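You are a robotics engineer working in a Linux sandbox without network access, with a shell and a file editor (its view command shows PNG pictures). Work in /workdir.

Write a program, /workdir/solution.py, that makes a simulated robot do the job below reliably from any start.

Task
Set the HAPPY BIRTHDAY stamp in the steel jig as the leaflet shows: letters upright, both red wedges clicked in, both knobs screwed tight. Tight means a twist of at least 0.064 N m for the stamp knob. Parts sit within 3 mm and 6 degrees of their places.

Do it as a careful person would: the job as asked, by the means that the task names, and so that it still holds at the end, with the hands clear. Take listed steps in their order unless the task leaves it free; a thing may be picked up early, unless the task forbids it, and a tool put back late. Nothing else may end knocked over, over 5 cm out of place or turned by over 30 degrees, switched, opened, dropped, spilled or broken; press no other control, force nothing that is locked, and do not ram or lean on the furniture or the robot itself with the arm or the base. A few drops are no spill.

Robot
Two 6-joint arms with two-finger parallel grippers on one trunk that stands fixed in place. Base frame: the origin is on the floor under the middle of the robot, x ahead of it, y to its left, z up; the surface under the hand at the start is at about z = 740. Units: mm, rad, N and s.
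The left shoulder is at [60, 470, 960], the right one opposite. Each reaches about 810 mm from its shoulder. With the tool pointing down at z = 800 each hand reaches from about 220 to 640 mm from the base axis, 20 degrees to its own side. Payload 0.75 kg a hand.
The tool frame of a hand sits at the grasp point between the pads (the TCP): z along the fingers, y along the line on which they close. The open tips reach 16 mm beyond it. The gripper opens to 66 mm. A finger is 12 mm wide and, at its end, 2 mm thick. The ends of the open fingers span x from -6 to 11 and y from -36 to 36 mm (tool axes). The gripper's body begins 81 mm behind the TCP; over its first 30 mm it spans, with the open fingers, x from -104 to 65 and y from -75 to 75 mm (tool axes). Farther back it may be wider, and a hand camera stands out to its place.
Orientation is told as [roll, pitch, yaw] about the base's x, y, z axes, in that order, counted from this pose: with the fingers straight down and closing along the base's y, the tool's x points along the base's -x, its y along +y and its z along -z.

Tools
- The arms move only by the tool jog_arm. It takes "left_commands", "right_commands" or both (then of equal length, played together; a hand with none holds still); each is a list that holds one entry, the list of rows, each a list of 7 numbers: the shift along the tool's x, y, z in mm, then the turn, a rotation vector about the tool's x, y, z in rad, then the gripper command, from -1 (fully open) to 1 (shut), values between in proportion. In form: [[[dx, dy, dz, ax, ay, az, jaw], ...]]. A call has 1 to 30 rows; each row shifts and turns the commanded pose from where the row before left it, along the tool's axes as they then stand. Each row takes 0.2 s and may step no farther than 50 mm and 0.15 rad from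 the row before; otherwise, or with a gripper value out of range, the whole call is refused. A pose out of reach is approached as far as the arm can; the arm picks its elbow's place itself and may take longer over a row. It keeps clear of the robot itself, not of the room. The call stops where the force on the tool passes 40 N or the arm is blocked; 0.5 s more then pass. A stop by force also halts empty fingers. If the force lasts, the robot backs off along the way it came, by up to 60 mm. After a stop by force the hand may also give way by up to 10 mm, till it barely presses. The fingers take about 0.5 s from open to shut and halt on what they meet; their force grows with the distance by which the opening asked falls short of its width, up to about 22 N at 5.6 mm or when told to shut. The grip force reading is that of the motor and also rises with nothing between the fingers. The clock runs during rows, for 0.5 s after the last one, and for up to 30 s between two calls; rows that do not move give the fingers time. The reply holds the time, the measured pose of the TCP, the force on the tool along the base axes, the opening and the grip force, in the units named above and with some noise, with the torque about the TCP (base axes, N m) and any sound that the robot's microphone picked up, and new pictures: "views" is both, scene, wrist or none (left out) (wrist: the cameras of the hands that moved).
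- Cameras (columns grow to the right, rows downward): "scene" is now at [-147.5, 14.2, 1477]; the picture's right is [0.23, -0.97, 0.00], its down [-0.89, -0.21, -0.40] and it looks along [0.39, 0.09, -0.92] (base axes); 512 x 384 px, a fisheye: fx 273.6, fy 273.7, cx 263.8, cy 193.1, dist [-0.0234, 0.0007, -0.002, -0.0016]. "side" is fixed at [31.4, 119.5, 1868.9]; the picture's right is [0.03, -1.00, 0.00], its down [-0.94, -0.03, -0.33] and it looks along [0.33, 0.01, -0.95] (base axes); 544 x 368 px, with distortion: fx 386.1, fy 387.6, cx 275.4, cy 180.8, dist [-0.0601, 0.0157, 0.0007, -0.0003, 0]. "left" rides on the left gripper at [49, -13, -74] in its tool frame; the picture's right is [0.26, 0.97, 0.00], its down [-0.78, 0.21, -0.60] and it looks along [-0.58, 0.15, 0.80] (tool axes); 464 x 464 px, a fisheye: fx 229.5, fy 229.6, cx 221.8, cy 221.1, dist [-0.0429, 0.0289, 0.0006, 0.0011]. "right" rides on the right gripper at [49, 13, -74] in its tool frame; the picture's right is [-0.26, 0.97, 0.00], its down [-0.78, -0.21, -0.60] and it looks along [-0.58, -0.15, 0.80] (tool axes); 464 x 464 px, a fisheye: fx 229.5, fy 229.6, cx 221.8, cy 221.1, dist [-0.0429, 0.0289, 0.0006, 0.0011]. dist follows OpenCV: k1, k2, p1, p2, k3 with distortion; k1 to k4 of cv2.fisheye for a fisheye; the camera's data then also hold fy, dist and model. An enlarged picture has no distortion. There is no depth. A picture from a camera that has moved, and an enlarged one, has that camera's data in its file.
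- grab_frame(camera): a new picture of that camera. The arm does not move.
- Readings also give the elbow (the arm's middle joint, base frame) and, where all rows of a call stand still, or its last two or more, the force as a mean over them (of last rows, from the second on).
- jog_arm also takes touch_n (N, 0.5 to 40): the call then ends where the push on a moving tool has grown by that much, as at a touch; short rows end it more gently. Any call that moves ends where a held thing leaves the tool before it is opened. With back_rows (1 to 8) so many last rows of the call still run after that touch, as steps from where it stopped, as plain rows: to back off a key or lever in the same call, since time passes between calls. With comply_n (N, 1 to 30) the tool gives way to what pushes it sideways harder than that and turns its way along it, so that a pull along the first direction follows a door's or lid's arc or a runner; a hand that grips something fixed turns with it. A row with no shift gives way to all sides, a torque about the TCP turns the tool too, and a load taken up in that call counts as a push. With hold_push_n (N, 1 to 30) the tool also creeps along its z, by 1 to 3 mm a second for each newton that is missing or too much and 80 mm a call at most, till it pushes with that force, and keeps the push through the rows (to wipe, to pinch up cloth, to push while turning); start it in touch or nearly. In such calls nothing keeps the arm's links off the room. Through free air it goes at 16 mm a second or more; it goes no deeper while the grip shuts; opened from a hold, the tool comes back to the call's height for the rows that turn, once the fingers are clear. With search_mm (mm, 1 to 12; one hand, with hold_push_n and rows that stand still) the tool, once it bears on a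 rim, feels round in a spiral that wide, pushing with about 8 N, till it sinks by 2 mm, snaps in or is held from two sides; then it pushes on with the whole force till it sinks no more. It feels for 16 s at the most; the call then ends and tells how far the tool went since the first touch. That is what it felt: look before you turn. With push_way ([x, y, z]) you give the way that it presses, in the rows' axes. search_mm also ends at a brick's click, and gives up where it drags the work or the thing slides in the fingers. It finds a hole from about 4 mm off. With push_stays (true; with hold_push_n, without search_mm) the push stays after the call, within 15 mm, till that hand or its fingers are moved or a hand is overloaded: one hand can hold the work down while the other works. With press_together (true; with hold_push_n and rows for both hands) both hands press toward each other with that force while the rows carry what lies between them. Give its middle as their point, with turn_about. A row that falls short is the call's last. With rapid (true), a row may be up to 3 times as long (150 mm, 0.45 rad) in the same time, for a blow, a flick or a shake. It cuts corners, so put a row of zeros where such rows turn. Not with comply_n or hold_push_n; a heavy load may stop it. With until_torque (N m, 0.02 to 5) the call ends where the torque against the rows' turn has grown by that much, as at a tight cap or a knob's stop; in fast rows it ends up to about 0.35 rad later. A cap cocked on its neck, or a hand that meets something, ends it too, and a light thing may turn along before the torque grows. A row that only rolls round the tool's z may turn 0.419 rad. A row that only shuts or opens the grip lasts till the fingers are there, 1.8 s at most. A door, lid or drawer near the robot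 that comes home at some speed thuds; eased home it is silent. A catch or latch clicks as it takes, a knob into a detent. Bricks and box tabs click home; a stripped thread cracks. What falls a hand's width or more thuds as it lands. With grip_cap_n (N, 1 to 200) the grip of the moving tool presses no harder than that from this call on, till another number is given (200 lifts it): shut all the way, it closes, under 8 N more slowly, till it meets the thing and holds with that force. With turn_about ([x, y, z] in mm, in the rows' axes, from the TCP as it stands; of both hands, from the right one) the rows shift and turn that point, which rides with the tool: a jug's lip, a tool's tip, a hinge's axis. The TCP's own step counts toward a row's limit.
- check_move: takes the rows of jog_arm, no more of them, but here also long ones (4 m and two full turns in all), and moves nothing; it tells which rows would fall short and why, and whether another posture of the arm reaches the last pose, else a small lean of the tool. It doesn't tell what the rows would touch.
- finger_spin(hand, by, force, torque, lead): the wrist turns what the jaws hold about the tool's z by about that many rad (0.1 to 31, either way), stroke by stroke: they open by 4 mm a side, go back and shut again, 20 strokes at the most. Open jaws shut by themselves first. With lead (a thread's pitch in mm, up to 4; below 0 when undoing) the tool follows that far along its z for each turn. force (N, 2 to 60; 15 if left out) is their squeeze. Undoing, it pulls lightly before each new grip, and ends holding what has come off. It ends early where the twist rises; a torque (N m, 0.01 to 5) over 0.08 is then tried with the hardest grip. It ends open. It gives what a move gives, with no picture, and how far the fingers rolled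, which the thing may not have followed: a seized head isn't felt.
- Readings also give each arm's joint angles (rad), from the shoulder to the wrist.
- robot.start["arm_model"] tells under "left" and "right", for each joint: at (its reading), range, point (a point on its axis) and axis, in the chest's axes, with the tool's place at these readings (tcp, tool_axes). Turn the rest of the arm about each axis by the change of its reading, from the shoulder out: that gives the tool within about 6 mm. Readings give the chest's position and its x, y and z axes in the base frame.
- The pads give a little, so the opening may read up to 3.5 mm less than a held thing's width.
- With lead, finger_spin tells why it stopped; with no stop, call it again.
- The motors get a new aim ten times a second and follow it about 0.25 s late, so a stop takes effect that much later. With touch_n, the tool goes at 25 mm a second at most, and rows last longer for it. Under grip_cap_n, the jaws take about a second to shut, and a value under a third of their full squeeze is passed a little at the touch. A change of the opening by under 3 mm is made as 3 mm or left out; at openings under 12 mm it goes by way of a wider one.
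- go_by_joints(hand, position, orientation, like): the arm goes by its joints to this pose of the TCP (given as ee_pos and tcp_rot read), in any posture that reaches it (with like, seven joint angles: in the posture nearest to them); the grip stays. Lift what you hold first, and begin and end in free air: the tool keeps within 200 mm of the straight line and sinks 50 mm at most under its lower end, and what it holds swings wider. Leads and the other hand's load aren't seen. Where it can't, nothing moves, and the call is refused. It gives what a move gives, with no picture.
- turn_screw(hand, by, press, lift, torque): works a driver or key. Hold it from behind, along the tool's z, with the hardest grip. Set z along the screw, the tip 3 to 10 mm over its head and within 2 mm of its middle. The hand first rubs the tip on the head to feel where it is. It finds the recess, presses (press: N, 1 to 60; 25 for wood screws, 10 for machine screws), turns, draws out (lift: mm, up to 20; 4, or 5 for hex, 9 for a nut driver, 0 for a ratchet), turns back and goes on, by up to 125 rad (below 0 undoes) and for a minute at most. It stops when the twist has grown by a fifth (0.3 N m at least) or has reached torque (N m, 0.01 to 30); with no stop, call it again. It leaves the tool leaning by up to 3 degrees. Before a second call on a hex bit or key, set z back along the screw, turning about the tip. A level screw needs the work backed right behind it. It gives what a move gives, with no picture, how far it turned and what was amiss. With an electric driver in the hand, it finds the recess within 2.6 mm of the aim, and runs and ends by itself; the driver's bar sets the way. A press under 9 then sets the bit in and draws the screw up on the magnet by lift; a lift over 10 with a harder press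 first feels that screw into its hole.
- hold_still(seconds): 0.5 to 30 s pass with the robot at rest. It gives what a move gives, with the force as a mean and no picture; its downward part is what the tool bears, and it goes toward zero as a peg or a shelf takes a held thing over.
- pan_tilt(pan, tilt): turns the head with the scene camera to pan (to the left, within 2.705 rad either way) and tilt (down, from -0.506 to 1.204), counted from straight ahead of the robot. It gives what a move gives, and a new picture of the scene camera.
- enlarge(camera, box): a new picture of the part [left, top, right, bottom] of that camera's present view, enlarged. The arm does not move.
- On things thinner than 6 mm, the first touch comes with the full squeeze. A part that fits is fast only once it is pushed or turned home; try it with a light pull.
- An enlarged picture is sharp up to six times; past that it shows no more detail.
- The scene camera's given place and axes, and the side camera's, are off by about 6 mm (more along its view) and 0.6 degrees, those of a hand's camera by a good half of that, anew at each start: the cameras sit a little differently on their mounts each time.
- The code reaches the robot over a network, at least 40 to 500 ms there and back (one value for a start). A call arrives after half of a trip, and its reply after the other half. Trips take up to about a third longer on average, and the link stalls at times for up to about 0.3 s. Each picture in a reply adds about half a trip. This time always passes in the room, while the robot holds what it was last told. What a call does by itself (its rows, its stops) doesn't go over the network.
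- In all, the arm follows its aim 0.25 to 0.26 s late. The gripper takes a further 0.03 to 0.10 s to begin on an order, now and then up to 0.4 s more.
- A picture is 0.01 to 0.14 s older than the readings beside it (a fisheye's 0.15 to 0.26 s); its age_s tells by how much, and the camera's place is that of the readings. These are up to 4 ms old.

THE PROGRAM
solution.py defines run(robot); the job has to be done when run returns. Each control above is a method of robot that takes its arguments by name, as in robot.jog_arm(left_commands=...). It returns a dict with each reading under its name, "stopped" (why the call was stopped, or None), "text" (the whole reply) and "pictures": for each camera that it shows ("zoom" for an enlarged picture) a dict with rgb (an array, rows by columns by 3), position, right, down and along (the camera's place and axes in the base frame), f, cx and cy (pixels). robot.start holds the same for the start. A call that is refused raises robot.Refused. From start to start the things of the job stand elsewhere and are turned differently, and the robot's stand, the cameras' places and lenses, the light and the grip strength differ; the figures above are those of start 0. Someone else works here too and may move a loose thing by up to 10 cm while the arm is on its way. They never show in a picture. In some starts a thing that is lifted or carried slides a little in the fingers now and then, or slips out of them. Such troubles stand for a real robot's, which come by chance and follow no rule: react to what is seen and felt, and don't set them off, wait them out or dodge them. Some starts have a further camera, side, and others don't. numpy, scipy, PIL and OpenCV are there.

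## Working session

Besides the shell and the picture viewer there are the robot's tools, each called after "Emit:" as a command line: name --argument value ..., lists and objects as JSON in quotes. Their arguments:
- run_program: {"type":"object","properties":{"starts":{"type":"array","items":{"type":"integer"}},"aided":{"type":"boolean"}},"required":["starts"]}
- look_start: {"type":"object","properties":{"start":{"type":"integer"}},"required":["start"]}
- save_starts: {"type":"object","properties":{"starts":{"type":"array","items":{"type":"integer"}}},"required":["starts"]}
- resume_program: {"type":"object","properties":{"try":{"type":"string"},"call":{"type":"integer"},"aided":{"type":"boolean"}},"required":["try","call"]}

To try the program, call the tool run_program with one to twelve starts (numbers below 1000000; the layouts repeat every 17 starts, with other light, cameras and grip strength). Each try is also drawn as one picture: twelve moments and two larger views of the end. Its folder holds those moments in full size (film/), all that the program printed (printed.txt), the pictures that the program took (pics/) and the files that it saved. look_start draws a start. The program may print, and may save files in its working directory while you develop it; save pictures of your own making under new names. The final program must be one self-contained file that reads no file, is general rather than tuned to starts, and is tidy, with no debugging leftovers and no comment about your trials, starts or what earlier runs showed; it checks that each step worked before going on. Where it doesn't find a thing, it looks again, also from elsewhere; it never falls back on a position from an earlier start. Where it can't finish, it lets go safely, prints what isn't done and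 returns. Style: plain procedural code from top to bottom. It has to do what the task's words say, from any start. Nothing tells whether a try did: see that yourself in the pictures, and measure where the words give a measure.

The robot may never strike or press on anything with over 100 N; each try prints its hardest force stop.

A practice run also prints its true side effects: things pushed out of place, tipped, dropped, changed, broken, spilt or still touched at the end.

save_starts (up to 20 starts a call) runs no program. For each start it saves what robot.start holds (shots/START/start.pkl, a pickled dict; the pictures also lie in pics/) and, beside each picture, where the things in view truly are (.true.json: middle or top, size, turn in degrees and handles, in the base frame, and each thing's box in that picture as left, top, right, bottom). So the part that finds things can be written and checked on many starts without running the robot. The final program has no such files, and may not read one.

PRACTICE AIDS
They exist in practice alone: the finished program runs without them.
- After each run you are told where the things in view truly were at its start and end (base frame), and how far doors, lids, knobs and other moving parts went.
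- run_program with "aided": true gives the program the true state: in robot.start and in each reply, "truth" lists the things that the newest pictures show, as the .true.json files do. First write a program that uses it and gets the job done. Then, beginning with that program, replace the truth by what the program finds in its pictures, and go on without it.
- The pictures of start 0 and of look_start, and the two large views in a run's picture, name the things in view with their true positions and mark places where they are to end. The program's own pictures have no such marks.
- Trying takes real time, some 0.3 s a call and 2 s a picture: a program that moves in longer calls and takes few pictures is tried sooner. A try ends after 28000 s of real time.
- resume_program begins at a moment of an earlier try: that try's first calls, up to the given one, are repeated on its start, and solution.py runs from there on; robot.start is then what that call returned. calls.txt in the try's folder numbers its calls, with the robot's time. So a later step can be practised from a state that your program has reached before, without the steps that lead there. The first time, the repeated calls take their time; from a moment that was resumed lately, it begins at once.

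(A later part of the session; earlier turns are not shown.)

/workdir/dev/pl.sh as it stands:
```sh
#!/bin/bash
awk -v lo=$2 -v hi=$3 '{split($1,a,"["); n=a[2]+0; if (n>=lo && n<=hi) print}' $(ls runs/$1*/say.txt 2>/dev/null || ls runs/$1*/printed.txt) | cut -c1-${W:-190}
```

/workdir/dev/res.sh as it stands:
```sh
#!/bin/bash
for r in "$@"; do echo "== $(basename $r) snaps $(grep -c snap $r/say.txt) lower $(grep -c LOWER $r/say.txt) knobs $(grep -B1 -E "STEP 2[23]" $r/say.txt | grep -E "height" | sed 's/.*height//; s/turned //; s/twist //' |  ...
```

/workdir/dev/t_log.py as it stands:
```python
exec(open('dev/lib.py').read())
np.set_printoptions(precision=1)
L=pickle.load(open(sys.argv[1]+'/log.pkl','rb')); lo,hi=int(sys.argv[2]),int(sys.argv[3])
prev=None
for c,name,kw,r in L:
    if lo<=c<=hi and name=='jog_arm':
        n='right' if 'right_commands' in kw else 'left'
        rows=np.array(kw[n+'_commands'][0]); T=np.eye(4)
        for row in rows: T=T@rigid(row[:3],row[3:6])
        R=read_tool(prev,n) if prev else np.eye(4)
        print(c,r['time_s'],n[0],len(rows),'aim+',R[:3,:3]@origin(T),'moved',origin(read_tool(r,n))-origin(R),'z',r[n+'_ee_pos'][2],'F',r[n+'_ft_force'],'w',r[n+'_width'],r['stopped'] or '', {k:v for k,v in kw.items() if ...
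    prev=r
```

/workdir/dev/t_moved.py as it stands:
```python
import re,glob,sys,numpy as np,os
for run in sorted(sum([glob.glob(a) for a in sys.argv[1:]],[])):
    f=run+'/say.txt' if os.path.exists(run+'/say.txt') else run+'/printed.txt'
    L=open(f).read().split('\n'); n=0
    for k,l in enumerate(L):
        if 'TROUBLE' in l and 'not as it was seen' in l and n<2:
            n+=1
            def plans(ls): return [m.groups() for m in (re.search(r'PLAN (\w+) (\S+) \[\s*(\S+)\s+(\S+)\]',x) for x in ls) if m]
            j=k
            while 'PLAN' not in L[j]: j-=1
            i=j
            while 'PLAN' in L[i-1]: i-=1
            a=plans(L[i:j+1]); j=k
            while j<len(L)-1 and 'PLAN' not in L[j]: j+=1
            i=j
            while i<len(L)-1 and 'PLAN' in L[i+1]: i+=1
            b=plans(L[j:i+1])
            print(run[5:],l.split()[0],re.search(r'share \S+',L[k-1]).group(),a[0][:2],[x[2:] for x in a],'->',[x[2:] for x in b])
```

Emit:
run_program --starts '[157,158,159,160,161,162,163,164,165,166,167,168]'

```text
start 157: the program ran to its end; ended at 2442 s after 1152 calls; force stops 0; side effects: none; picture: runs/034_start157/film.png
truly, at the start (base frame, mm): stamp frame middle [566.0, -490.0, 754.0], turned 3.0 degrees; flower stamp middle [299.0, -3.0, 758.0], turned -117.0 degrees; letter h stamp middle [485.0, -260.0, 758.0], turned 138.0 degrees; letter a stamp middle [494.0, -395.0, 758.0], turned -164.0 degrees; letter p stamp middle [404.0, 86.0, 758.0], turned -72.0 degrees; letter p stamp middle [319.0, -47.0, 758.0], turned -61.0 degrees; letter y stamp middle [347.0, -102.0, 758.0], turned 170.0 degrees; flower stamp middle [549.0, -185.0, 758.0], turned 95.0 degrees; letter b stamp middle [427.0, -276.0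, 758.0], turned 22.0 degrees; letter i stamp middle [552.0, -132.0, 758.0], turned -8.0 degrees; letter r stamp middle [430.0, 296.0, 758.0], turned 70.0 degrees; letter t stamp middle [584.0, 75.0, 758.0], turned -55.0 degrees; letter h stamp middle [539.0, 316.0, 758.0], turned -86.0 degrees; letter d stamp middle [511.0, 356.0, 758.0], turned 12.0 degrees; letter a stamp middle [389.0, -218.0, 758.0], turned 116.0 degrees; letter y stamp middle [398.0, 213.0, 758.0], turned 48.0 degrees
truly, at the end (base frame, mm): stamp frame middle [452.0, -83.0, 762.0], turned -90.0 degrees; flower stamp middle [473.0, -24.0, 766.0], turned -91.0 degrees; letter h stamp middle [473.0, -44.0, 766.0], turned -90.0 degrees; letter a stamp middle [431.0, -116.0, 766.0], turned -90.0 degrees; letter p stamp middle [473.0, -92.0, 766.0], turned -90.0 degrees; letter p stamp middle [473.0, -76.0, 766.0], turned -90.0 degrees; letter y stamp middle [473.0, -108.0, 766.0], turned -90.0 degrees; flower stamp middle [473.0, -129.0, 766.0], turned 90.0 degrees; letter b stamp middle [431.0, -20.0, 766.0], turned -91.0 degrees; letter i stamp middle [431.0, -36.0, 766.0], turned -90.0 degrees; letter r stamp middle [431.0, -52.0, 766.0], turned -90.0 degrees; letter t stamp middle [431.0, -68.0, 766.0], turned -90.0 degrees; letter h stamp middle [431.0, -84.0, 766.0], turned -90.0 degrees; letter d stamp middle [431.0, -100.0, 766.0], turned -90.0 degrees; letter a stamp middle [473.0, -60.0, 766.0], turned -90.0 degrees; letter y stamp middle [431.0, -133.0, 766.0], turned -90.0 degrees

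start 158: the program ran to its end; ended at 2671 s after 1243 calls; force stops 0; side effects: none; picture: runs/034_start158/film.png
truly, at the start (base frame, mm): stamp frame middle [543.0, -333.0, 754.0], turned -118.0 degrees; flower stamp middle [454.0, 225.0, 758.0], turned 113.0 degrees; letter h stamp middle [567.0, 10.0, 758.0], turned 48.0 degrees; letter a stamp middle [411.0, -345.0, 758.0], turned 89.0 degrees; letter p stamp middle [354.0, 381.0, 758.0], turned 8.0 degrees; letter p stamp middle [450.0, 374.0, 758.0], turned -108.0 degrees; letter y stamp middle [629.0, -44.0, 758.0], turned -3.0 degrees; flower stamp middle [322.0, -82.0, 758.0], turned 170.0 degrees; letter b stamp middle [392.0, -415.0, 758.0], turned -100.0 degrees; letter i stamp middle [358.0, -19.0, 758.0], turned 156.0 degrees; letter r stamp middle [526.0, 66.0, 758.0], turned 141.0 degrees; letter t stamp middle [565.0, 260.0, 758.0], turned -61.0 degrees; letter h stamp middle [620.0, 285.0, 758.0], turned -166.0 degrees; letter d stamp middle [351.0, 44.0, 758.0], turned 93.0 degrees; letter a stamp middle [565.0, -175.0, 758.0], turned 19.0 degrees; letter y stamp middle [631.0, 221.0, 758.0], turned 25.0 degrees
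truly, at the end (base frame, mm): stamp frame middle [452.0, -33.0, 762.0], turned -90.0 degrees; flower stamp middle [473.0, -78.0, 766.0], turned 90.0 degrees; letter h stamp middle [431.0, -34.0, 766.0], turned -90.0 degrees; letter a stamp middle [473.0, -10.0, 766.0], turned -90.0 degrees; letter p stamp middle [473.0, -26.0, 766.0], turned -90.0 degrees; letter p stamp middle [473.0, -42.0, 766.0], turned -90.0 degrees; letter y stamp middle [431.0, -82.0, 766.0], turned -90.0 degrees; flower stamp middle [473.0, 26.0, 766.0], turned -90.0 degrees; letter b stamp middle [431.0, 30.0, 766.0], turned -90.0 degrees; letter i stamp middle [431.0, 14.0, 766.0], turned -90.0 degrees; letter r stamp middle [431.0, -2.0, 766.0], turned -90.0 degrees; letter t stamp middle [431.0, -18.0, 766.0], turned -90.0 degrees; letter h stamp middle [473.0, 6.0, 766.0], turned -90.0 degrees; letter d stamp middle [431.0, -50.0, 766.0], turned -90.0 degrees; letter a stamp middle [431.0, -66.0, 766.0], turned -90.0 degrees; letter y stamp middle [473.0, -58.0, 766.0], turned -90.0 degrees

start 159: the program ran to its end; ended at 2528 s after 1141 calls; force stops 0; side effects: none; picture: runs/034_start159/film.png
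truly, at the start (base frame, mm): stamp frame middle [574.0, -348.0, 754.0], turned -42.0 degrees; flower stamp middle [267.0, -90.0, 758.0], turned 105.0 degrees; letter h stamp middle [551.0, -138.0, 758.0], turned 7.0 degrees; letter a stamp middle [353.0, 59.0, 758.0], turned -10.0 degrees; letter p stamp middle [624.0, 281.0, 758.0], turned 105.0 degrees; letter p stamp middle [575.0, 215.0, 758.0], turned -54.0 degrees; letter y stamp middle [425.0, 402.0, 758.0], turned 54.0 degrees; flower stamp middle [321.0, -206.0, 758.0], turned -123.0 degrees; letter b stamp middle [404.0, -460.0, 758.0], turned -50.0 degrees; letter i stamp middle [268.0, 200.0, 758.0], turned -102.0 degrees; letter r stamp middle [424.0, 106.0, 758.0], turned 106.0 degrees; letter t stamp middle [519.0, 93.0, 758.0], turned -135.0 degrees; letter h stamp middle [561.0, 26.0, 758.0], turned -134.0 degrees; letter d stamp middle [341.0, 190.0, 758.0], turned 150.0 degrees; letter a stamp middle [376.0, -10.0, 758.0], turned 71.0 degrees; letter y stamp middle [609.0, -27.0, 758.0], turned 80.0 degrees
truly, at the end (base frame, mm): stamp frame middle [452.0, -33.0, 762.0], turned -90.0 degrees; flower stamp middle [473.0, 26.0, 766.0], turned 90.0 degrees; letter h stamp middle [431.0, -34.0, 766.0], turned -90.0 degrees; letter a stamp middle [473.0, -10.0, 766.0], turned -90.0 degrees; letter p stamp middle [473.0, -42.0, 766.0], turned -90.0 degrees; letter p stamp middle [473.0, -26.0, 766.0], turned -90.0 degrees; letter y stamp middle [473.0, -58.0, 766.0], turned -90.0 degrees; flower stamp middle [473.0, -78.0, 766.0], turned -90.0 degrees; letter b stamp middle [431.0, 30.0, 766.0], turned -90.0 degrees; letter i stamp middle [431.0, 14.0, 766.0], turned -90.0 degrees; letter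 r stamp middle [431.0, -2.0, 766.0], turned -90.0 degrees; letter t stamp middle [431.0, -18.0, 766.0], turned -90.0 degrees; letter h stamp middle [473.0, 6.0, 766.0], turned -90.0 degrees; letter d stamp middle [431.0, -50.0, 766.0], turned -90.0 degrees; letter a stamp middle [431.0, -66.0, 766.0], turned -90.0 degrees; letter y stamp middle [431.0, -82.0, 766.0], turned -90.0 degrees

start 160: the program ran to its end; ended at 2878 s after 1242 calls; force stops 0; side effects: none; picture: runs/034_start160/film.png
truly, at the start (base frame, mm): stamp frame middle [615.0, -313.0, 754.0], turned -80.0 degrees; flower stamp middle [491.0, 277.0, 758.0], turned -102.0 degrees; letter h stamp middle [397.0, -423.0, 758.0], turned 137.0 degrees; letter a stamp middle [416.0, -333.0, 758.0], turned 161.0 degrees; letter p stamp middle [351.0, 17.0, 758.0], turned 141.0 degrees; letter p stamp middle [577.0, 239.0, 758.0], turned -8.0 degrees; letter y stamp middle [590.0, 193.0, 758.0], turned 80.0 degrees; flower stamp middle [513.0, -383.0, 758.0], turned 104.0 degrees; letter b stamp middle [470.0, -339.0, 758.0], turned 110.0 degrees; letter i stamp middle [472.0, 330.0, 758.0], turned 115.0 degrees; letter r stamp middle [463.0, 213.0, 758.0], turned 57.0 degrees; letter t stamp middle [364.0, -74.0, 758.0], turned -88.0 degrees; letter h stamp middle [577.0, 16.0, 758.0], turned -140.0 degrees; letter d stamp middle [641.0, -22.0, 758.0], turned 132.0 degrees; letter a stamp middle [650.0, -85.0, 758.0], turned 7.0 degrees; letter y stamp middle [431.0, 110.0, 758.0], turned 98.0 degrees
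truly, at the end (base frame, mm): stamp frame middle [502.0, -33.0, 762.0], turned -90.0 degrees; flower stamp middle [523.0, -78.0, 766.0], turned -90.0 degrees; letter h stamp middle [523.0, 6.0, 766.0], turned -90.0 degrees; letter a stamp middle [523.0, -10.0, 766.0], turned -90.0 degrees; letter p stamp middle [523.0, -26.0, 766.0], turned -90.0 degrees; letter p stamp middle [523.0, -42.0, 766.0], turned -90.0 degrees; letter y stamp middle [481.0, -82.0, 766.0], turned -90.0 degrees; flower stamp middle [523.0, 26.0, 766.0], turned -90.0 degrees; letter b stamp middle [481.0, 30.0, 766.0], turned -90.0 degrees; letter i stamp middle [481.0, 14.0, 766.0], turned -90.0 degrees; letter r stamp middle [481.0, -2.0, 766.0], turned -90.0 degrees; letter t stamp middle [481.0, -18.0, 766.0], turned -90.0 degrees; letter h stamp middle [481.0, -34.0, 766.0], turned -90.0 degrees; letter d stamp middle [481.0, -50.0, 766.0], turned -90.0 degrees; letter a stamp middle [481.0, -66.0, 766.0], turned -90.0 degrees; letter y stamp middle [523.0, -58.0, 766.0], turned -90.0 degrees

start 161: the program ran to its end; ended at 2703 s after 1134 calls; force stops 0; side effects: none; picture: runs/034_start161/film.png
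truly, at the start (base frame, mm): stamp frame middle [738.0, -458.0, 754.0], turned -19.0 degrees; flower stamp middle [412.0, 47.0, 758.0], turned -71.0 degrees; letter h stamp middle [424.0, -336.0, 758.0], turned 29.0 degrees; letter a stamp middle [632.0, -257.0, 758.0], turned 14.0 degrees; letter p stamp middle [380.0, 331.0, 758.0], turned 19.0 degrees; letter p stamp middle [625.0, 263.0, 758.0], turned -1.0 degrees; letter y stamp middle [465.0, 157.0, 758.0], turned -93.0 degrees; flower stamp middle [524.0, -206.0, 758.0], turned -26.0 degrees; letter b stamp middle [564.0, 4.0, 758.0], turned 90.0 degrees; letter i stamp middle [280.0, -7.0, 758.0], turned 146.0 degrees; letter r stamp middle [565.0, 80.0, 758.0], turned 179.0 degrees; letter t stamp middle [461.0, 262.0, 758.0], turned -137.0 degrees; letter h stamp middle [630.0, -138.0, 758.0], turned -9.0 degrees; letter d stamp middle [519.0, 125.0, 758.0], turned -30.0 degrees; letter a stamp middle [337.0, -78.0, 758.0], turned 13.0 degrees; letter y stamp middle [279.0, 124.0, 758.0], turned -83.0 degrees
truly, at the end (base frame, mm): stamp frame middle [452.0, -133.0, 762.0], turned -90.0 degrees; flower stamp middle [473.0, -179.0, 766.0], turned -90.0 degrees; letter h stamp middle [473.0, -94.0, 766.0], turned -90.0 degrees; letter a stamp middle [431.0, -167.0, 766.0], turned -90.0 degrees; letter p stamp middle [473.0, -127.0, 766.0], turned -90.0 degrees; letter p stamp middle [473.0, -143.0, 766.0], turned -90.0 degrees; letter y stamp middle [431.0, -183.0, 766.0], turned -90.0 degrees; flower stamp middle [473.0, -74.0, 766.0], turned 90.0 degrees; letter b stamp middle [431.0, -70.0, 766.0], turned -90.0 degrees; letter i stamp middle [431.0, -86.0, 766.0], turned -90.0 degrees; letter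 r stamp middle [431.0, -102.0, 766.0], turned -90.0 degrees; letter t stamp middle [431.0, -118.0, 766.0], turned -90.0 degrees; letter h stamp middle [431.0, -135.0, 766.0], turned -90.0 degrees; letter d stamp middle [431.0, -151.0, 766.0], turned -90.0 degrees; letter a stamp middle [473.0, -110.0, 766.0], turned -90.0 degrees; letter y stamp middle [473.0, -159.0, 766.0], turned -90.0 degrees

start 162: the program ran to its end; ended at 3261 s after 1322 calls; force stops 0; side effects: none; picture: runs/034_start162/film.png
truly, at the start (base frame, mm): stamp frame middle [630.0, -318.0, 754.0], turned -86.0 degrees; flower stamp middle [653.0, 30.0, 758.0], turned -113.0 degrees; letter h stamp middle [362.0, -306.0, 758.0], turned 66.0 degrees; letter a stamp middle [742.0, -389.0, 758.0], turned -27.0 degrees; letter p stamp middle [412.0, 42.0, 758.0], turned -111.0 degrees; letter p stamp middle [523.0, 417.0, 758.0], turned 38.0 degrees; letter y stamp middle [456.0, 404.0, 758.0], turned -94.0 degrees; flower stamp middle [543.0, -309.0, 758.0], turned 45.0 degrees; letter b stamp middle [590.0, 32.0, 758.0], turned 102.0 degrees; letter i stamp middle [272.0, 342.0, 758.0], turned -104.0 degrees; letter r stamp middle [346.0, 239.0, 758.0], turned 178.0 degrees; letter t stamp middle [545.0, 312.0, 758.0], turned 87.0 degrees; letter h stamp middle [592.0, 206.0, 758.0], turned -155.0 degrees; letter d stamp middle [758.0, 275.0, 758.0], turned 171.0 degrees; letter a stamp middle [393.0, -383.0, 758.0], turned 105.0 degrees; letter y stamp middle [391.0, 92.0, 758.0], turned -59.0 degrees
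truly, at the end (base frame, mm): stamp frame middle [502.0, -33.0, 762.0], turned -90.0 degrees; flower stamp middle [523.0, -78.0, 766.0], turned -90.0 degrees; letter h stamp middle [523.0, 6.0, 766.0], turned -90.0 degrees; letter a stamp middle [481.0, -66.0, 766.0], turned -90.0 degrees; letter p stamp middle [523.0, -26.0, 766.0], turned -90.0 degrees; letter p stamp middle [523.0, -42.0, 766.0], turned -90.0 degrees; letter y stamp middle [523.0, -58.0, 766.0], turned -90.0 degrees; flower stamp middle [523.0, 26.0, 766.0], turned 90.0 degrees; letter b stamp middle [481.0, 30.0, 766.0], turned -90.0 degrees; letter r stamp middle [481.0, -2.0, 766.0], turned -90.0 degrees; letter t stamp middle [481.0, -18.0, 766.0], turned -90.0 degrees; letter h stamp middle [481.0, -34.0, 766.0], turned -90.0 degrees; letter d stamp middle [481.0, -50.0, 766.0], turned -90.0 degrees; letter a stamp middle [523.0, -10.0, 766.0], turned -90.0 degrees; letter y stamp middle [481.0, -82.0, 766.0], turned -90.0 degrees; locking wedge middle [481.0, -98.0, 767.0], turned -90.0 degrees

start 163: the program ran to its end; ended at 2776 s after 1265 calls; force stops 0; side effects: none; picture: runs/034_start163/film.png
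truly, at the start (base frame, mm): stamp frame middle [573.0, -237.0, 754.0], turned -90.0 degrees; flower stamp middle [266.0, 183.0, 758.0], turned -179.0 degrees; letter h stamp middle [382.0, -35.0, 758.0], turned 119.0 degrees; letter a stamp middle [546.0, -405.0, 758.0], turned 134.0 degrees; letter p stamp middle [621.0, 151.0, 758.0], turned -122.0 degrees; letter p stamp middle [599.0, 293.0, 758.0], turned -178.0 degrees; letter y stamp middle [374.0, 72.0, 758.0], turned 36.0 degrees; flower stamp middle [523.0, 36.0, 758.0], turned -70.0 degrees; letter b stamp middle [253.0, -274.0, 758.0], turned 177.0 degrees; letter i stamp middle [571.0, 123.0, 758.0], turned 8.0 degrees; letter r stamp middle [556.0, 353.0, 758.0], turned -80.0 degrees; letter t stamp middle [612.0, 349.0, 758.0], turned -16.0 degrees; letter h stamp middle [588.0, -90.0, 758.0], turned 101.0 degrees; letter d stamp middle [329.0, 148.0, 758.0], turned -35.0 degrees; letter a stamp middle [374.0, -403.0, 758.0], turned 19.0 degrees; letter y stamp middle [472.0, -212.0, 758.0], turned 118.0 degrees
truly, at the end (base frame, mm): stamp frame middle [452.0, -33.0, 762.0], turned -90.0 degrees; flower stamp middle [473.0, 26.0, 766.0], turned -90.0 degrees; letter h stamp middle [473.0, 6.0, 766.0], turned -90.0 degrees; letter a stamp middle [473.0, -10.0, 766.0], turned -90.0 degrees; letter p stamp middle [473.0, -42.0, 766.0], turned -90.0 degrees; letter p stamp middle [473.0, -26.0, 766.0], turned -90.0 degrees; letter y stamp middle [431.0, -82.0, 766.0], turned -90.0 degrees; flower stamp middle [473.0, -78.0, 766.0], turned -90.0 degrees; letter b stamp middle [431.0, 30.0, 766.0], turned -90.0 degrees; letter i stamp middle [431.0, 14.0, 766.0], turned -90.0 degrees; letter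 r stamp middle [431.0, -2.0, 766.0], turned -90.0 degrees; letter t stamp middle [431.0, -18.0, 766.0], turned -90.0 degrees; letter h stamp middle [431.0, -34.0, 766.0], turned -90.0 degrees; letter d stamp middle [431.0, -50.0, 766.0], turned -90.0 degrees; letter a stamp middle [431.0, -66.0, 766.0], turned -90.0 degrees; letter y stamp middle [473.0, -58.0, 766.0], turned -90.0 degrees

start 164: the program ran to its end; ended at 2855 s after 1406 calls; force stops 0; side effects: none; picture: runs/034_start164/film.png
truly, at the start (base frame, mm): stamp frame middle [688.0, -412.0, 754.0], turned 34.0 degrees; flower stamp middle [605.0, -51.0, 758.0], turned 96.0 degrees; letter h stamp middle [428.0, -342.0, 758.0], turned -165.0 degrees; letter a stamp middle [495.0, -430.0, 758.0], turned 76.0 degrees; letter p stamp middle [578.0, 218.0, 758.0], turned -76.0 degrees; letter p stamp middle [409.0, -114.0, 758.0], turned 36.0 degrees; letter y stamp middle [569.0, -3.0, 758.0], turned 156.0 degrees; flower stamp middle [656.0, -270.0, 758.0], turned 85.0 degrees; letter b stamp middle [421.0, -394.0, 758.0], turned -125.0 degrees; letter i stamp middle [356.0, 6.0, 758.0], turned -23.0 degrees; letter r stamp middle [541.0, 355.0, 758.0], turned 137.0 degrees; letter t stamp middle [347.0, 198.0, 758.0], turned 60.0 degrees; letter h stamp middle [647.0, 109.0, 758.0], turned 127.0 degrees; letter d stamp middle [623.0, -10.0, 758.0], turned -142.0 degrees; letter a stamp middle [621.0, -161.0, 758.0], turned -29.0 degrees; letter y stamp middle [621.0, 280.0, 758.0], turned 39.0 degrees
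truly, at the end (base frame, mm): stamp frame middle [502.0, -83.0, 762.0], turned -90.0 degrees; flower stamp middle [523.0, -128.0, 766.0], turned -90.0 degrees; letter h stamp middle [523.0, -44.0, 766.0], turned -90.0 degrees; letter a stamp middle [523.0, -60.0, 766.0], turned -90.0 degrees; letter p stamp middle [523.0, -92.0, 766.0], turned -90.0 degrees; letter p stamp middle [523.0, -76.0, 766.0], turned -90.0 degrees; letter y stamp middle [523.0, -108.0, 766.0], turned -90.0 degrees; flower stamp middle [523.0, -24.0, 766.0], turned 90.0 degrees; letter b stamp middle [481.0, -20.0, 766.0], turned -90.0 degrees; letter i stamp middle [481.0, -36.0, 766.0], turned -90.0 degrees; letter r stamp middle [481.0, -52.0, 766.0], turned -90.0 degrees; letter t stamp middle [481.0, -68.0, 766.0], turned -90.0 degrees; letter h stamp middle [481.0, -84.0, 766.0], turned -90.0 degrees; letter d stamp middle [481.0, -100.0, 766.0], turned -90.0 degrees; letter a stamp middle [481.0, -116.0, 766.0], turned -90.0 degrees; letter y stamp middle [481.0, -132.0, 766.0], turned -90.0 degrees

start 165: the program ran to its end; ended at 2632 s after 1234 calls; force stops 0; side effects: none; picture: runs/034_start165/film.png
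truly, at the start (base frame, mm): stamp frame middle [301.0, -78.0, 754.0], turned 110.0 degrees; flower stamp middle [364.0, 226.0, 758.0], turned -90.0 degrees; letter h stamp middle [552.0, -128.0, 758.0], turned 3.0 degrees; letter a stamp middle [588.0, -98.0, 758.0], turned -101.0 degrees; letter p stamp middle [449.0, 444.0, 758.0], turned 34.0 degrees; letter p stamp middle [546.0, 385.0, 758.0], turned 95.0 degrees; letter y stamp middle [480.0, 104.0, 758.0], turned 94.0 degrees; flower stamp middle [602.0, 11.0, 758.0], turned -176.0 degrees; letter b stamp middle [467.0, -403.0, 758.0], turned -63.0 degrees; letter i stamp middle [527.0, 58.0, 758.0], turned -170.0 degrees; letter r stamp middle [298.0, 78.0, 758.0], turned -14.0 degrees; letter t stamp middle [619.0, 314.0, 758.0], turned 27.0 degrees; letter h stamp middle [663.0, 339.0, 758.0], turned 143.0 degrees; letter d stamp middle [423.0, 321.0, 758.0], turned 24.0 degrees; letter a stamp middle [422.0, -225.0, 758.0], turned -54.0 degrees; letter y stamp middle [571.0, 61.0, 758.0], turned -86.0 degrees
truly, at the end (base frame, mm): stamp frame middle [452.0, -33.0, 762.0], turned -90.0 degrees; flower stamp middle [473.0, 26.0, 766.0], turned 90.0 degrees; letter h stamp middle [473.0, 6.0, 766.0], turned -90.0 degrees; letter a stamp middle [431.0, -66.0, 766.0], turned -90.0 degrees; letter p stamp middle [473.0, -42.0, 766.0], turned -90.0 degrees; letter p stamp middle [473.0, -26.0, 766.0], turned -90.0 degrees; letter y stamp middle [473.0, -58.0, 766.0], turned -90.0 degrees; flower stamp middle [473.0, -78.0, 766.0], turned -90.0 degrees; letter b stamp middle [431.0, 30.0, 766.0], turned -90.0 degrees; letter i stamp middle [431.0, 14.0, 766.0], turned -90.0 degrees; letter r stamp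 middle [431.0, -2.0, 766.0], turned -90.0 degrees; letter t stamp middle [431.0, -18.0, 766.0], turned -90.0 degrees; letter h stamp middle [431.0, -34.0, 766.0], turned -90.0 degrees; letter d stamp middle [431.0, -50.0, 766.0], turned -90.0 degrees; letter y stamp middle [431.0, -82.0, 766.0], turned -90.0 degrees; locking wedge middle [431.0, -98.0, 767.0], turned -89.0 degrees

start 166: the program ran to its end; ended at 2767 s after 1148 calls; force stops 0; side effects: none; picture: runs/034_start166/film.png
truly, at the start (base frame, mm): stamp frame middle [557.0, -285.0, 754.0], turned -107.0 degrees; flower stamp middle [326.0, 247.0, 758.0], turned 2.0 degrees; letter h stamp middle [323.0, -221.0, 758.0], turned 120.0 degrees; letter a stamp middle [300.0, -100.0, 758.0], turned -73.0 degrees; letter p stamp middle [404.0, 163.0, 758.0], turned -145.0 degrees; letter p stamp middle [577.0, 409.0, 758.0], turned 92.0 degrees; letter y stamp middle [638.0, 262.0, 758.0], turned 90.0 degrees; flower stamp middle [552.0, 38.0, 758.0], turned -4.0 degrees; letter b stamp middle [377.0, -287.0, 758.0], turned -38.0 degrees; letter i stamp middle [563.0, 212.0, 758.0], turned -113.0 degrees; letter r stamp middle [378.0, 240.0, 758.0], turned 64.0 degrees; letter t stamp middle [589.0, 269.0, 758.0], turned 82.0 degrees; letter h stamp middle [458.0, 317.0, 758.0], turned 32.0 degrees; letter d stamp middle [327.0, 357.0, 758.0], turned 128.0 degrees; letter a stamp middle [400.0, -391.0, 758.0], turned -64.0 degrees; letter y stamp middle [527.0, 149.0, 758.0], turned 176.0 degrees
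truly, at the end (base frame, mm): stamp frame middle [452.0, -33.0, 762.0], turned -90.0 degrees; flower stamp middle [473.0, 26.0, 766.0], turned -90.0 degrees; letter h stamp middle [473.0, 6.0, 766.0], turned -90.0 degrees; letter a stamp middle [431.0, -66.0, 766.0], turned -90.0 degrees; letter p stamp middle [473.0, -26.0, 766.0], turned -90.0 degrees; letter p stamp middle [473.0, -42.0, 766.0], turned -90.0 degrees; letter y stamp middle [431.0, -82.0, 766.0], turned -90.0 degrees; flower stamp middle [473.0, -78.0, 766.0], turned -90.0 degrees; letter b stamp middle [431.0, 30.0, 766.0], turned -90.0 degrees; letter i stamp middle [431.0, 14.0, 766.0], turned -90.0 degrees; letter r stamp middle [431.0, -2.0, 766.0], turned -90.0 degrees; letter t stamp middle [431.0, -18.0, 766.0], turned -90.0 degrees; letter h stamp middle [431.0, -34.0, 766.0], turned -90.0 degrees; letter d stamp middle [431.0, -50.0, 766.0], turned -90.0 degrees; letter a stamp middle [473.0, -10.0, 766.0], turned -90.0 degrees; letter y stamp middle [473.0, -58.0, 766.0], turned -90.0 degrees

start 167: the program ran to its end; ended at 2767 s after 1210 calls; force stops 0; side effects: none; picture: runs/034_start167/film.png
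truly, at the start (base frame, mm): stamp frame middle [621.0, -349.0, 754.0], turned -163.0 degrees; flower stamp middle [479.0, 308.0, 758.0], turned -39.0 degrees; letter h stamp middle [382.0, -61.0, 758.0], turned 100.0 degrees; letter a stamp middle [423.0, -472.0, 758.0], turned -163.0 degrees; letter p stamp middle [304.0, 218.0, 758.0], turned -104.0 degrees; letter p stamp middle [661.0, 366.0, 758.0], turned 114.0 degrees; letter y stamp middle [385.0, 102.0, 758.0], turned -50.0 degrees; flower stamp middle [324.0, -95.0, 758.0], turned 135.0 degrees; letter b stamp middle [373.0, 0.0, 758.0], turned 134.0 degrees; letter i stamp middle [368.0, 293.0, 758.0], turned -166.0 degrees; letter r stamp middle [353.0, 227.0, 758.0], turned 135.0 degrees; letter t stamp middle [685.0, 261.0, 758.0], turned 179.0 degrees; letter h stamp middle [605.0, 247.0, 758.0], turned 96.0 degrees; letter d stamp middle [575.0, 192.0, 758.0], turned 78.0 degrees; letter a stamp middle [554.0, 29.0, 758.0], turned 118.0 degrees; letter y stamp middle [434.0, 348.0, 758.0], turned -93.0 degrees
truly, at the end (base frame, mm): stamp frame middle [452.0, -33.0, 762.0], turned -90.0 degrees; flower stamp middle [473.0, -78.0, 766.0], turned -90.0 degrees; letter h stamp middle [473.0, 6.0, 766.0], turned -90.0 degrees; letter a stamp middle [473.0, -10.0, 766.0], turned -90.0 degrees; letter p stamp middle [473.0, -26.0, 766.0], turned -90.0 degrees; letter p stamp middle [473.0, -42.0, 766.0], turned -90.0 degrees; letter y stamp middle [431.0, -82.0, 766.0], turned -90.0 degrees; flower stamp middle [473.0, 26.0, 766.0], turned 90.0 degrees; letter b stamp middle [431.0, 30.0, 766.0], turned -90.0 degrees; letter i stamp middle [431.0, 14.0, 766.0], turned -90.0 degrees; letter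 r stamp middle [431.0, -2.0, 766.0], turned -90.0 degrees; letter t stamp middle [431.0, -18.0, 766.0], turned -90.0 degrees; letter h stamp middle [431.0, -34.0, 766.0], turned -90.0 degrees; letter d stamp middle [431.0, -50.0, 766.0], turned -90.0 degrees; letter a stamp middle [431.0, -66.0, 766.0], turned -90.0 degrees; letter y stamp middle [473.0, -58.0, 766.0], turned -90.0 degrees

start 168: the program ran to its end; ended at 2896 s after 1250 calls; force stops 0; side effects: none; picture: runs/034_start168/film.png
truly, at the start (base frame, mm): stamp frame middle [596.0, -265.0, 754.0], turned -94.0 degrees; flower stamp middle [615.0, 38.0, 758.0], turned -171.0 degrees; letter h stamp middle [473.0, -255.0, 758.0], turned -101.0 degrees; letter a stamp middle [371.0, -66.0, 758.0], turned -31.0 degrees; letter p stamp middle [324.0, 342.0, 758.0], turned -38.0 degrees; letter p stamp middle [369.0, 177.0, 758.0], turned 64.0 degrees; letter y stamp middle [531.0, 414.0, 758.0], turned -92.0 degrees; flower stamp middle [346.0, -150.0, 758.0], turned 104.0 degrees; letter b stamp middle [520.0, 8.0, 758.0], turned 106.0 degrees; letter i stamp middle [335.0, 254.0, 758.0], turned 65.0 degrees; letter r stamp middle [548.0, 351.0, 758.0], turned 94.0 degrees; letter t stamp middle [603.0, -112.0, 758.0], turned -61.0 degrees; letter h stamp middle [379.0, 64.0, 758.0], turned 164.0 degrees; letter d stamp middle [444.0, 328.0, 758.0], turned -7.0 degrees; letter a stamp middle [586.0, -13.0, 758.0], turned -34.0 degrees; letter y stamp middle [490.0, 259.0, 758.0], turned -82.0 degrees
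truly, at the end (base frame, mm): stamp frame middle [452.0, -33.0, 762.0], turned -90.0 degrees; flower stamp middle [473.0, -78.0, 766.0], turned 90.0 degrees; letter h stamp middle [473.0, 6.0, 766.0], turned -90.0 degrees; letter a stamp middle [473.0, -10.0, 766.0], turned -90.0 degrees; letter p stamp middle [473.0, -26.0, 766.0], turned -90.0 degrees; letter p stamp middle [473.0, -42.0, 766.0], turned -90.0 degrees; letter y stamp middle [431.0, -82.0, 766.0], turned -90.0 degrees; flower stamp middle [473.0, 26.0, 766.0], turned -90.0 degrees; letter b stamp middle [431.0, 30.0, 766.0], turned -90.0 degrees; letter i stamp middle [431.0, 14.0, 766.0], turned -90.0 degrees; letter r stamp middle [431.0, -2.0, 766.0], turned -90.0 degrees; letter t stamp middle [431.0, -18.0, 766.0], turned -90.0 degrees; letter h stamp middle [431.0, -34.0, 766.0], turned -90.0 degrees; letter d stamp middle [431.0, -50.0, 766.0], turned -90.0 degrees; letter a stamp middle [431.0, -66.0, 766.0], turned -90.0 degrees; letter y stamp middle [473.0, -58.0, 766.0], turned -90.0 degrees
```

```bash
cd /workdir; N=7 dev/res.sh runs/034*; python3 dev/t_moved.py 'runs/034*' | cut -c1-200
```

```text
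== 034_start157 snaps 2 lower 1 knobs  17.70 37.9 0.24| 16.36 38.5 0.18| 
[678 1364s] TROUBLE the wedge is not between the fingers 
== 034_start158 snaps 2 lower 1 knobs  16.50 38.6 0.19| 16.30 38.5 0.24| 
[781 1564s] TROUBLE the wedge is not as it was seen 
[793 1582s]   POSE wedge share 0.91 [ 255.53 -162.86  745.5 ] was [ 251.14 -161.05  758.82] axes z [-1.    0.   -0.01] cpu 27
[1039 2200s] TROUBLE the knob is not as it was seen 
[1051 2218s]   POSE knob share 0.63 [ 297.1  -120.7   753.84] was [ 296.08 -121.22  753.42] axes z [-0.99 -0.03  0.12] cpu 30
== 034_start159 snaps 2 lower 2 knobs  16.51 40.2 0.26| 16.37 38.6 0.20| 
== 034_start160 snaps 2 lower 3 knobs  17.75 38.4 0.18| 16.52 39.4 0.21| 
[706 1627s] TROUBLE the wedge is not between the fingers 
== 034_start161 snaps 2 lower 1 knobs  16.45 38.5 0.35| 16.57 38.6 0.32| 
== 034_start162 snaps 2 lower 1 knobs  16.25 38.8 0.19| 16.48 38.1 0.22| 
[84 255s]   MAKE ROOM wedge None
== 034_start163 snaps 2 lower 3 knobs  16.63 38.6 0.22| 16.30 38.6 0.35| 
== 034_start164 snaps 2 lower 1 knobs  16.44 40.1 0.10| 16.36 40.8 0.21| 
[137 365s] REPLY jog_arm {} stopped in row 7 (right hand): the held thing left the tool; the commanded pose is now the measured one ['stopped in row 7 (right hand): the h
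[137 365s] TROUBLE the right arm was stopped: stopped in row 7 (right hand): the held thing left the tool; the commanded pose is now the measured one 
[795 1605s] TROUBLE the wedge is not as it was seen 
== 034_start165 snaps 2 lower 1 knobs  16.03 38.6 0.29| 16.18 38.4 0.36| 
== 034_start166 snaps 2 lower 3 knobs  16.54 38.7 0.41| 16.21 38.5 0.32| 
== 034_start167 snaps 2 lower 6 knobs  16.99 38.7 0.27| 16.16 38.4 0.26| 
[1035 2326s] TROUBLE the knob is not as it was seen 
== 034_start168 snaps 2 lower 1 knobs  16.57 38.9 0.23| 16.08 38.4 0.13| 
034_start158 [781 share 0.18 ('wedge', 'None') [('251.', '-161.')] -> [('267.', '-178.')]
034_start158 [1039 share 0.42 ('knob', 'None') [('317.', '-133.')] -> [('313.', '-137.')]
034_start164 [795 share 0.00 ('wedge', 'None') [('303.', '-315.')] -> [('358.', '-317.')]
034_start167 [1035 share 0.00 ('knob', 'None') [('526.', '265.')] -> [('446.', '316.')]
```

```bash
cd /workdir && W=175 dev/pl.sh 034_start157 665 692; python3 dev/t_log.py runs/034_start157 668 679; echo; W=175 dev/pl.sh 034_start160 690 720; python3 dev/t_log.py runs/034_start160 697 707
```

```text
[667 1339s] STEP 20 set_wedge -21.0
[667 1339s] PLAN wedge None [ 364. -145.] ('right', 'tilt 45', np.float64(19.5), 4.5, True, array([ 429., -147.]), 5.9)
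[670 1351s]   fit r wedge share 0.76 [ 0.07 -0.34 -0.75] [ 1.28  1.21 -0.31] z 6.0 w 66.0
[670 1351s]   fit r wedge share 0.53 [ 0.46  0.88 -0.35] [-0.18  0.2  -0.1 ] z 5.3 w 66.0
[677 1362s]     settle 4 [0.31 0.76 0.15] [ 0.3  -0.07  0.05]
[678 1364s] TROUBLE the wedge is not between the fingers 
[690 1378s] survey {'leaflet': 0, 'jig': 0, 'frame': 0, 'wedge': 1, 'knob': 2} EKL []
[690 1378s] PLAN wedge None [285. -93.] ('right', 'tilt 0', np.float64(37.6), 4.5, False, array([295., -76.]), 9.4)
[692 1390s]   fit r wedge share 0.83 [0.32 0.34 1.83] [ 0.74  0.35 -0.  ] z 8.6 w 66.0
[692 1390s]   fit r wedge share 0.53 [-0.45 -0.03  1.05] [-0.53 -0.35  0.19] z 9.4 w 66.0
668 1345.5 r 30 aim+ [-110.6   73.5   34. ] moved [-109.5   77.2   38.8] z 872.7 F [9.9, 6.9, -4.6] w 66.0  
669 1351.2 r 25 aim+ [ -17.5 -118.   -81. ] moved [ -13.8 -113.5  -63.1] z 809.6 F [0.8, 2.5, 4.1] w 66.0  
671 1353.4 r 4 aim+ [0. 0. 0.] moved [ 0.8 -0.6 -0.4] z 809.2 F [2.1, 1.4, 2.5] w 29.0  
672 1355.7 r 8 aim+ [  0.7   2.4 -34.7] moved [ -5.   -1.5 -39.1] z 770.1 F [-5.7, -4.0, 7.6] w 29.0  
673 1357.0 r 3 aim+ [ 1.9  0.2 -7.6] moved [ 2.3  0.5 -7.6] z 762.5 F [-6.8, -3.0, 6.6] w 29.0  
674 1358.5 r 4 aim+ [-1.5  0.7 -9.1] moved [ 0.8 -1.  -9.2] z 753.3 F [-3.4, -4.7, 7.3] w 29.0  
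675 1359.8 r 3 aim+ [-0.2  2.2  6.9] moved [-1.   2.4  0.9] z 754.2 F [0.5, -0.6, -3.0] w 29.0  
676 1361.1 r 3 aim+ [ 1.6 -2.8  4.5] moved [ 0.2 -0.7  0.2] z 754.4 F [4.5, 5.2, -11.1] w 29.0  
677 1362.4 r 3 aim+ [ -5.6  -4.7 -13. ] moved [-0.7 -1.6 -0.9] z 753.5 F [2.9, 3.6, 3.0] w 29.0  
678 1364.1 r 4 aim+ [0. 0. 0.] moved [-1.  -0.5 -1.3] z 752.2 F [-1.3, 0.0, 2.1] w 0.0  
679 1365.4 r 3 aim+ [2.3 2.5 5. ] moved [ 0.  -0.9 -0.4] z 751.8 F [0.3, -1.0, -2.8] w 0.0  

[691 1596s]     glide 3 miss [-0.45 -0.22 -1.38] [-0.11  0.11 -0.17] [-12.1, -9.3, 2.2]
[692 1598s]     glide 1 miss [ 0.89 -0.85 -0.47] [ 0.08 -0.38 -0.31] [-10.6, -8.1, 2.8]
[693 1600s]     glide 1 miss [0.4  0.03 0.35] [ 0.2  -0.59 -0.12] [-13.9, -11.7, 2.3]
[698 1606s]   fit r frame share 0.90 [-0.82  1.09  0.09] [-0.41  0.07 -0.03] z 8.2 w 65.8
[698 1606s]   fit r stampY share 0.82 [ 1.34 -0.08  0.44] [-0.89 -0.91  0.6 ] z 9.0 w 65.8
[698 1606s]   IN FRAME [ 1.63 -0.36  0.44] [-0.89 -0.91  0.6 ]
[698 1606s] STEP 19 set_wedge 21.0
[698 1606s] PLAN wedge None [ 302. -295.] ('right', 'tilt 45', np.float64(19.5), 4.5, True, array([524., -97.]), 5.8)
[698 1606s] PLAN wedge None [ 457. -224.] ('right', 'tilt 45', np.float64(19.5), 4.5, True, array([524., -97.]), 5.7)
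[701 1617s]   fit r wedge share 0.99 [0.05 0.46 0.83] [ 0.02  0.06 -0.67] z 7.3 w 65.8
[701 1617s]   fit r wedge share 0.69 [ 2.63 -1.96  0.03] [-0.83 -0.92 -0.05] z 7.0 w 65.8
[706 1627s] TROUBLE the wedge is not between the fingers 
[718 1640s] survey {'leaflet': 0, 'jig': 0, 'frame': 0, 'wedge': 2, 'knob': 2} EKL []
[718 1640s] PLAN wedge None [ 302. -295.] ('right', 'tilt 45', np.float64(19.5), 4.5, True, array([524., -97.]), 5.8)
[718 1640s] PLAN wedge None [ 413. -272.] ('right', 'tilt 45', np.float64(19.5), 4.5, True, array([524., -97.]), 5.7)
[720 1653s]   fit r wedge share 0.92 [-0.48  0.52  0.23] [ 1.3  -0.13 -0.71] z 6.5 w 65.9
[720 1653s]   fit r wedge share 0.65 [-0.19  0.09  1.06] [ 1.38  0.6  -0.1 ] z 8.5 w 65.9
697 1606.2 r 4 aim+ [0. 0. 0.] moved [0.6 0.8 2.7] z 815.7 F [-1.4, -1.5, -6.1] w 65.8  
699 1613.7 r 30 aim+ [ -46.3 -100.2   -2.9] moved [-43.7 -97.7   1.5] z 817.2 F [10.2, 10.7, -5.1] w 65.8  
700 1617.2 r 14 aim+ [-14.5 -29.7 -22.6] moved [-10.5 -26.5  -6.6] z 810.6 F [1.5, 2.0, 3.9] w 65.8  
702 1619.6 r 4 aim+ [0. 0. 0.] moved [-0.5 -0.3 -0.9] z 809.7 F [-1.1, -1.8, 3.3] w 28.8  
703 1621.9 r 8 aim+ [  3.7   1.3 -31.8] moved [  1.2  -1.1 -32.3] z 777.4 F [-6.0, -6.9, 4.0] w 28.8  
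704 1623.5 r 4 aim+ [ -1.6   2.  -10.3] moved [-0.1  1.3 -9.3] z 768.1 F [-4.8, -6.2, 4.5] w 28.8  
705 1625.1 r 4 aim+ [-0.4 -0.8 -9.9] moved [-1.4 -0.1 -9.9] z 758.2 F [-3.9, -5.5, 5.1] w 28.8  
706 1626.9 r 4 aim+ [0. 0. 0.] moved [ 0.  -0.1 -0.8] z 757.4 F [-6.0, -9.1, 5.2] w 0.0  
707 1628.3 r 3 aim+ [0.2 0.9 6.9] moved [-0.2  0.3  0. ] z 757.4 F [1.9, 1.1, -3.0] w 0.0  
```

```bash
cd /workdir && W=175 dev/pl.sh 034_start164 120 160; python3 dev/t_log.py runs/034_start164 128 140; grep -B14 "STEP 22" runs/034_start164/say.txt | grep -E "height|twist|REPLY" | cut -c1-120
```

```text
[122 343s] PLAN frame None [ 432. -532.] ('right', 'tilt 0', np.float64(21.0), 4.5, True, array([498., -86.]), 3.8)
[124 345s]   fit r frame share 0.85 [-0.14  0.08  0.59] [-0.1   0.16 -0.07] z 0.6 w 65.8
[133 358s]     settle 5 [-0.34 -0.64  0.91] [-0.18  0.06  0.12]
[136 362s]   fit r frameH share 0.81 [-0.33  0.06 -0.91] [-0.06 -0.08 -0.02] z 51.6 w 20.7
[137 365s] REPLY jog_arm {} stopped in row 7 (right hand): the held thing left the tool; the commanded pose is now the measured one ['stopped in row 7 (right hand): the held t
[137 365s] TROUBLE the right arm was stopped: stopped in row 7 (right hand): the held thing left the tool; the commanded pose is now the measured one 
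[149 374s] survey {'leaflet': 0, 'jig': 0, 'frame': 1, 'wedge': 2, 'knob': 2} **AABDEHHIKLPPRTYY []
[149 374s] PLAN frame None [ 460. -513.] ('right', 'tilt 0', np.float64(21.0), 4.5, True, array([498., -86.]), 3.7)
[151 389s]   fit r frame share 0.85 [ 0.28 -0.59  1.1 ] [-0.07  0.15  0.14] z 1.1 w 66.0
[158 400s]   fit r frameH share 0.85 [-0.22 -0.    0.93] [-0.53 -0.03 -0.08] z 49.0 w 20.7
128 351.6 r 3 aim+ [ 7.8 -3.  14.2] moved [ 2.8 -0.5  1.7] z 770.8 F [7.9, -0.6, -5.5] w 29.9  
129 353.0 r 4 aim+ [ -8.8   0.4 -23. ] moved [ -1.7  -0.8 -11.2] z 759.6 F [0.5, -0.1, 4.6] w 29.9  
130 354.2 r 3 aim+ [ 6.9 -0.  14.8] moved [ 0.4 -1.5  3.6] z 763.2 F [5.8, -1.4, -5.7] w 29.9  
131 355.4 r 3 aim+ [ -3.9   2.7 -14.3] moved [-0.9  2.7 -3.9] z 759.3 F [-6.9, 1.0, 4.6] w 29.9  
132 356.7 r 3 aim+ [ 4.7 -2.1 13.8] moved [ 1.8 -2.   3.1] z 762.4 F [9.2, -1.9, -5.3] w 29.9  
133 357.9 r 3 aim+ [ -8.4   2.  -14.7] moved [-0.7  1.5 -2.4] z 760.0 F [3.2, -0.1, 4.0] w 29.9  
134 359.5 r 4 aim+ [0. 0. 0.] moved [-0.2 -0.1 -0.2] z 759.8 F [0.0, 0.2, 5.2] w 20.7  
135 361.9 r 9 aim+ [ 7.5 -1.9 69.1] moved [-3.2  0.2 51.4] z 811.2 F [-1.9, -0.2, -9.9] w 20.7  
137 364.6 r 30 aim+ [117.7 273.5  14.3] moved [44.9 35.2 25.4] z 836.6 F [-3.5, 0.5, -0.8] w 0.0 stopped in row 7 (right hand): the held thing left the tool; the commanded pose is now the measured one 
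138 366.0 r 3 aim+ [1.4 0.3 3.3] moved [1.4 0.1 0.3] z 836.9 F [8.5, -0.4, -0.5] w 0.0  
139 367.2 r 3 aim+ [1.4 0.1 0.3] moved [0.1 0.  0.1] z 837.0 F [-2.4, 0.9, -2.6] w 0.0  
140 368.8 r 4 aim+ [0. 0. 0.] moved [ 0.8 -0.2  0. ] z 837.0 F [4.4, -0.4, -1.3] w 11.0  
[1166 2319s]   height 16.24 turned 38.4 twist 0.04
[1169 2323s] REPLY jog_arm {'until_torque': 0.1} stopped in row 3 (left hand): the torque grew by the amount asked; the 
[1170 2325s]   twist 0.13455346220353062
[1175 2332s]   height 16.45 turned 38.9 twist 0.12
[1178 2340s]   twist 0.13237464429474388
[1183 2349s]   height 16.44 turned 40.1 twist 0.10
```

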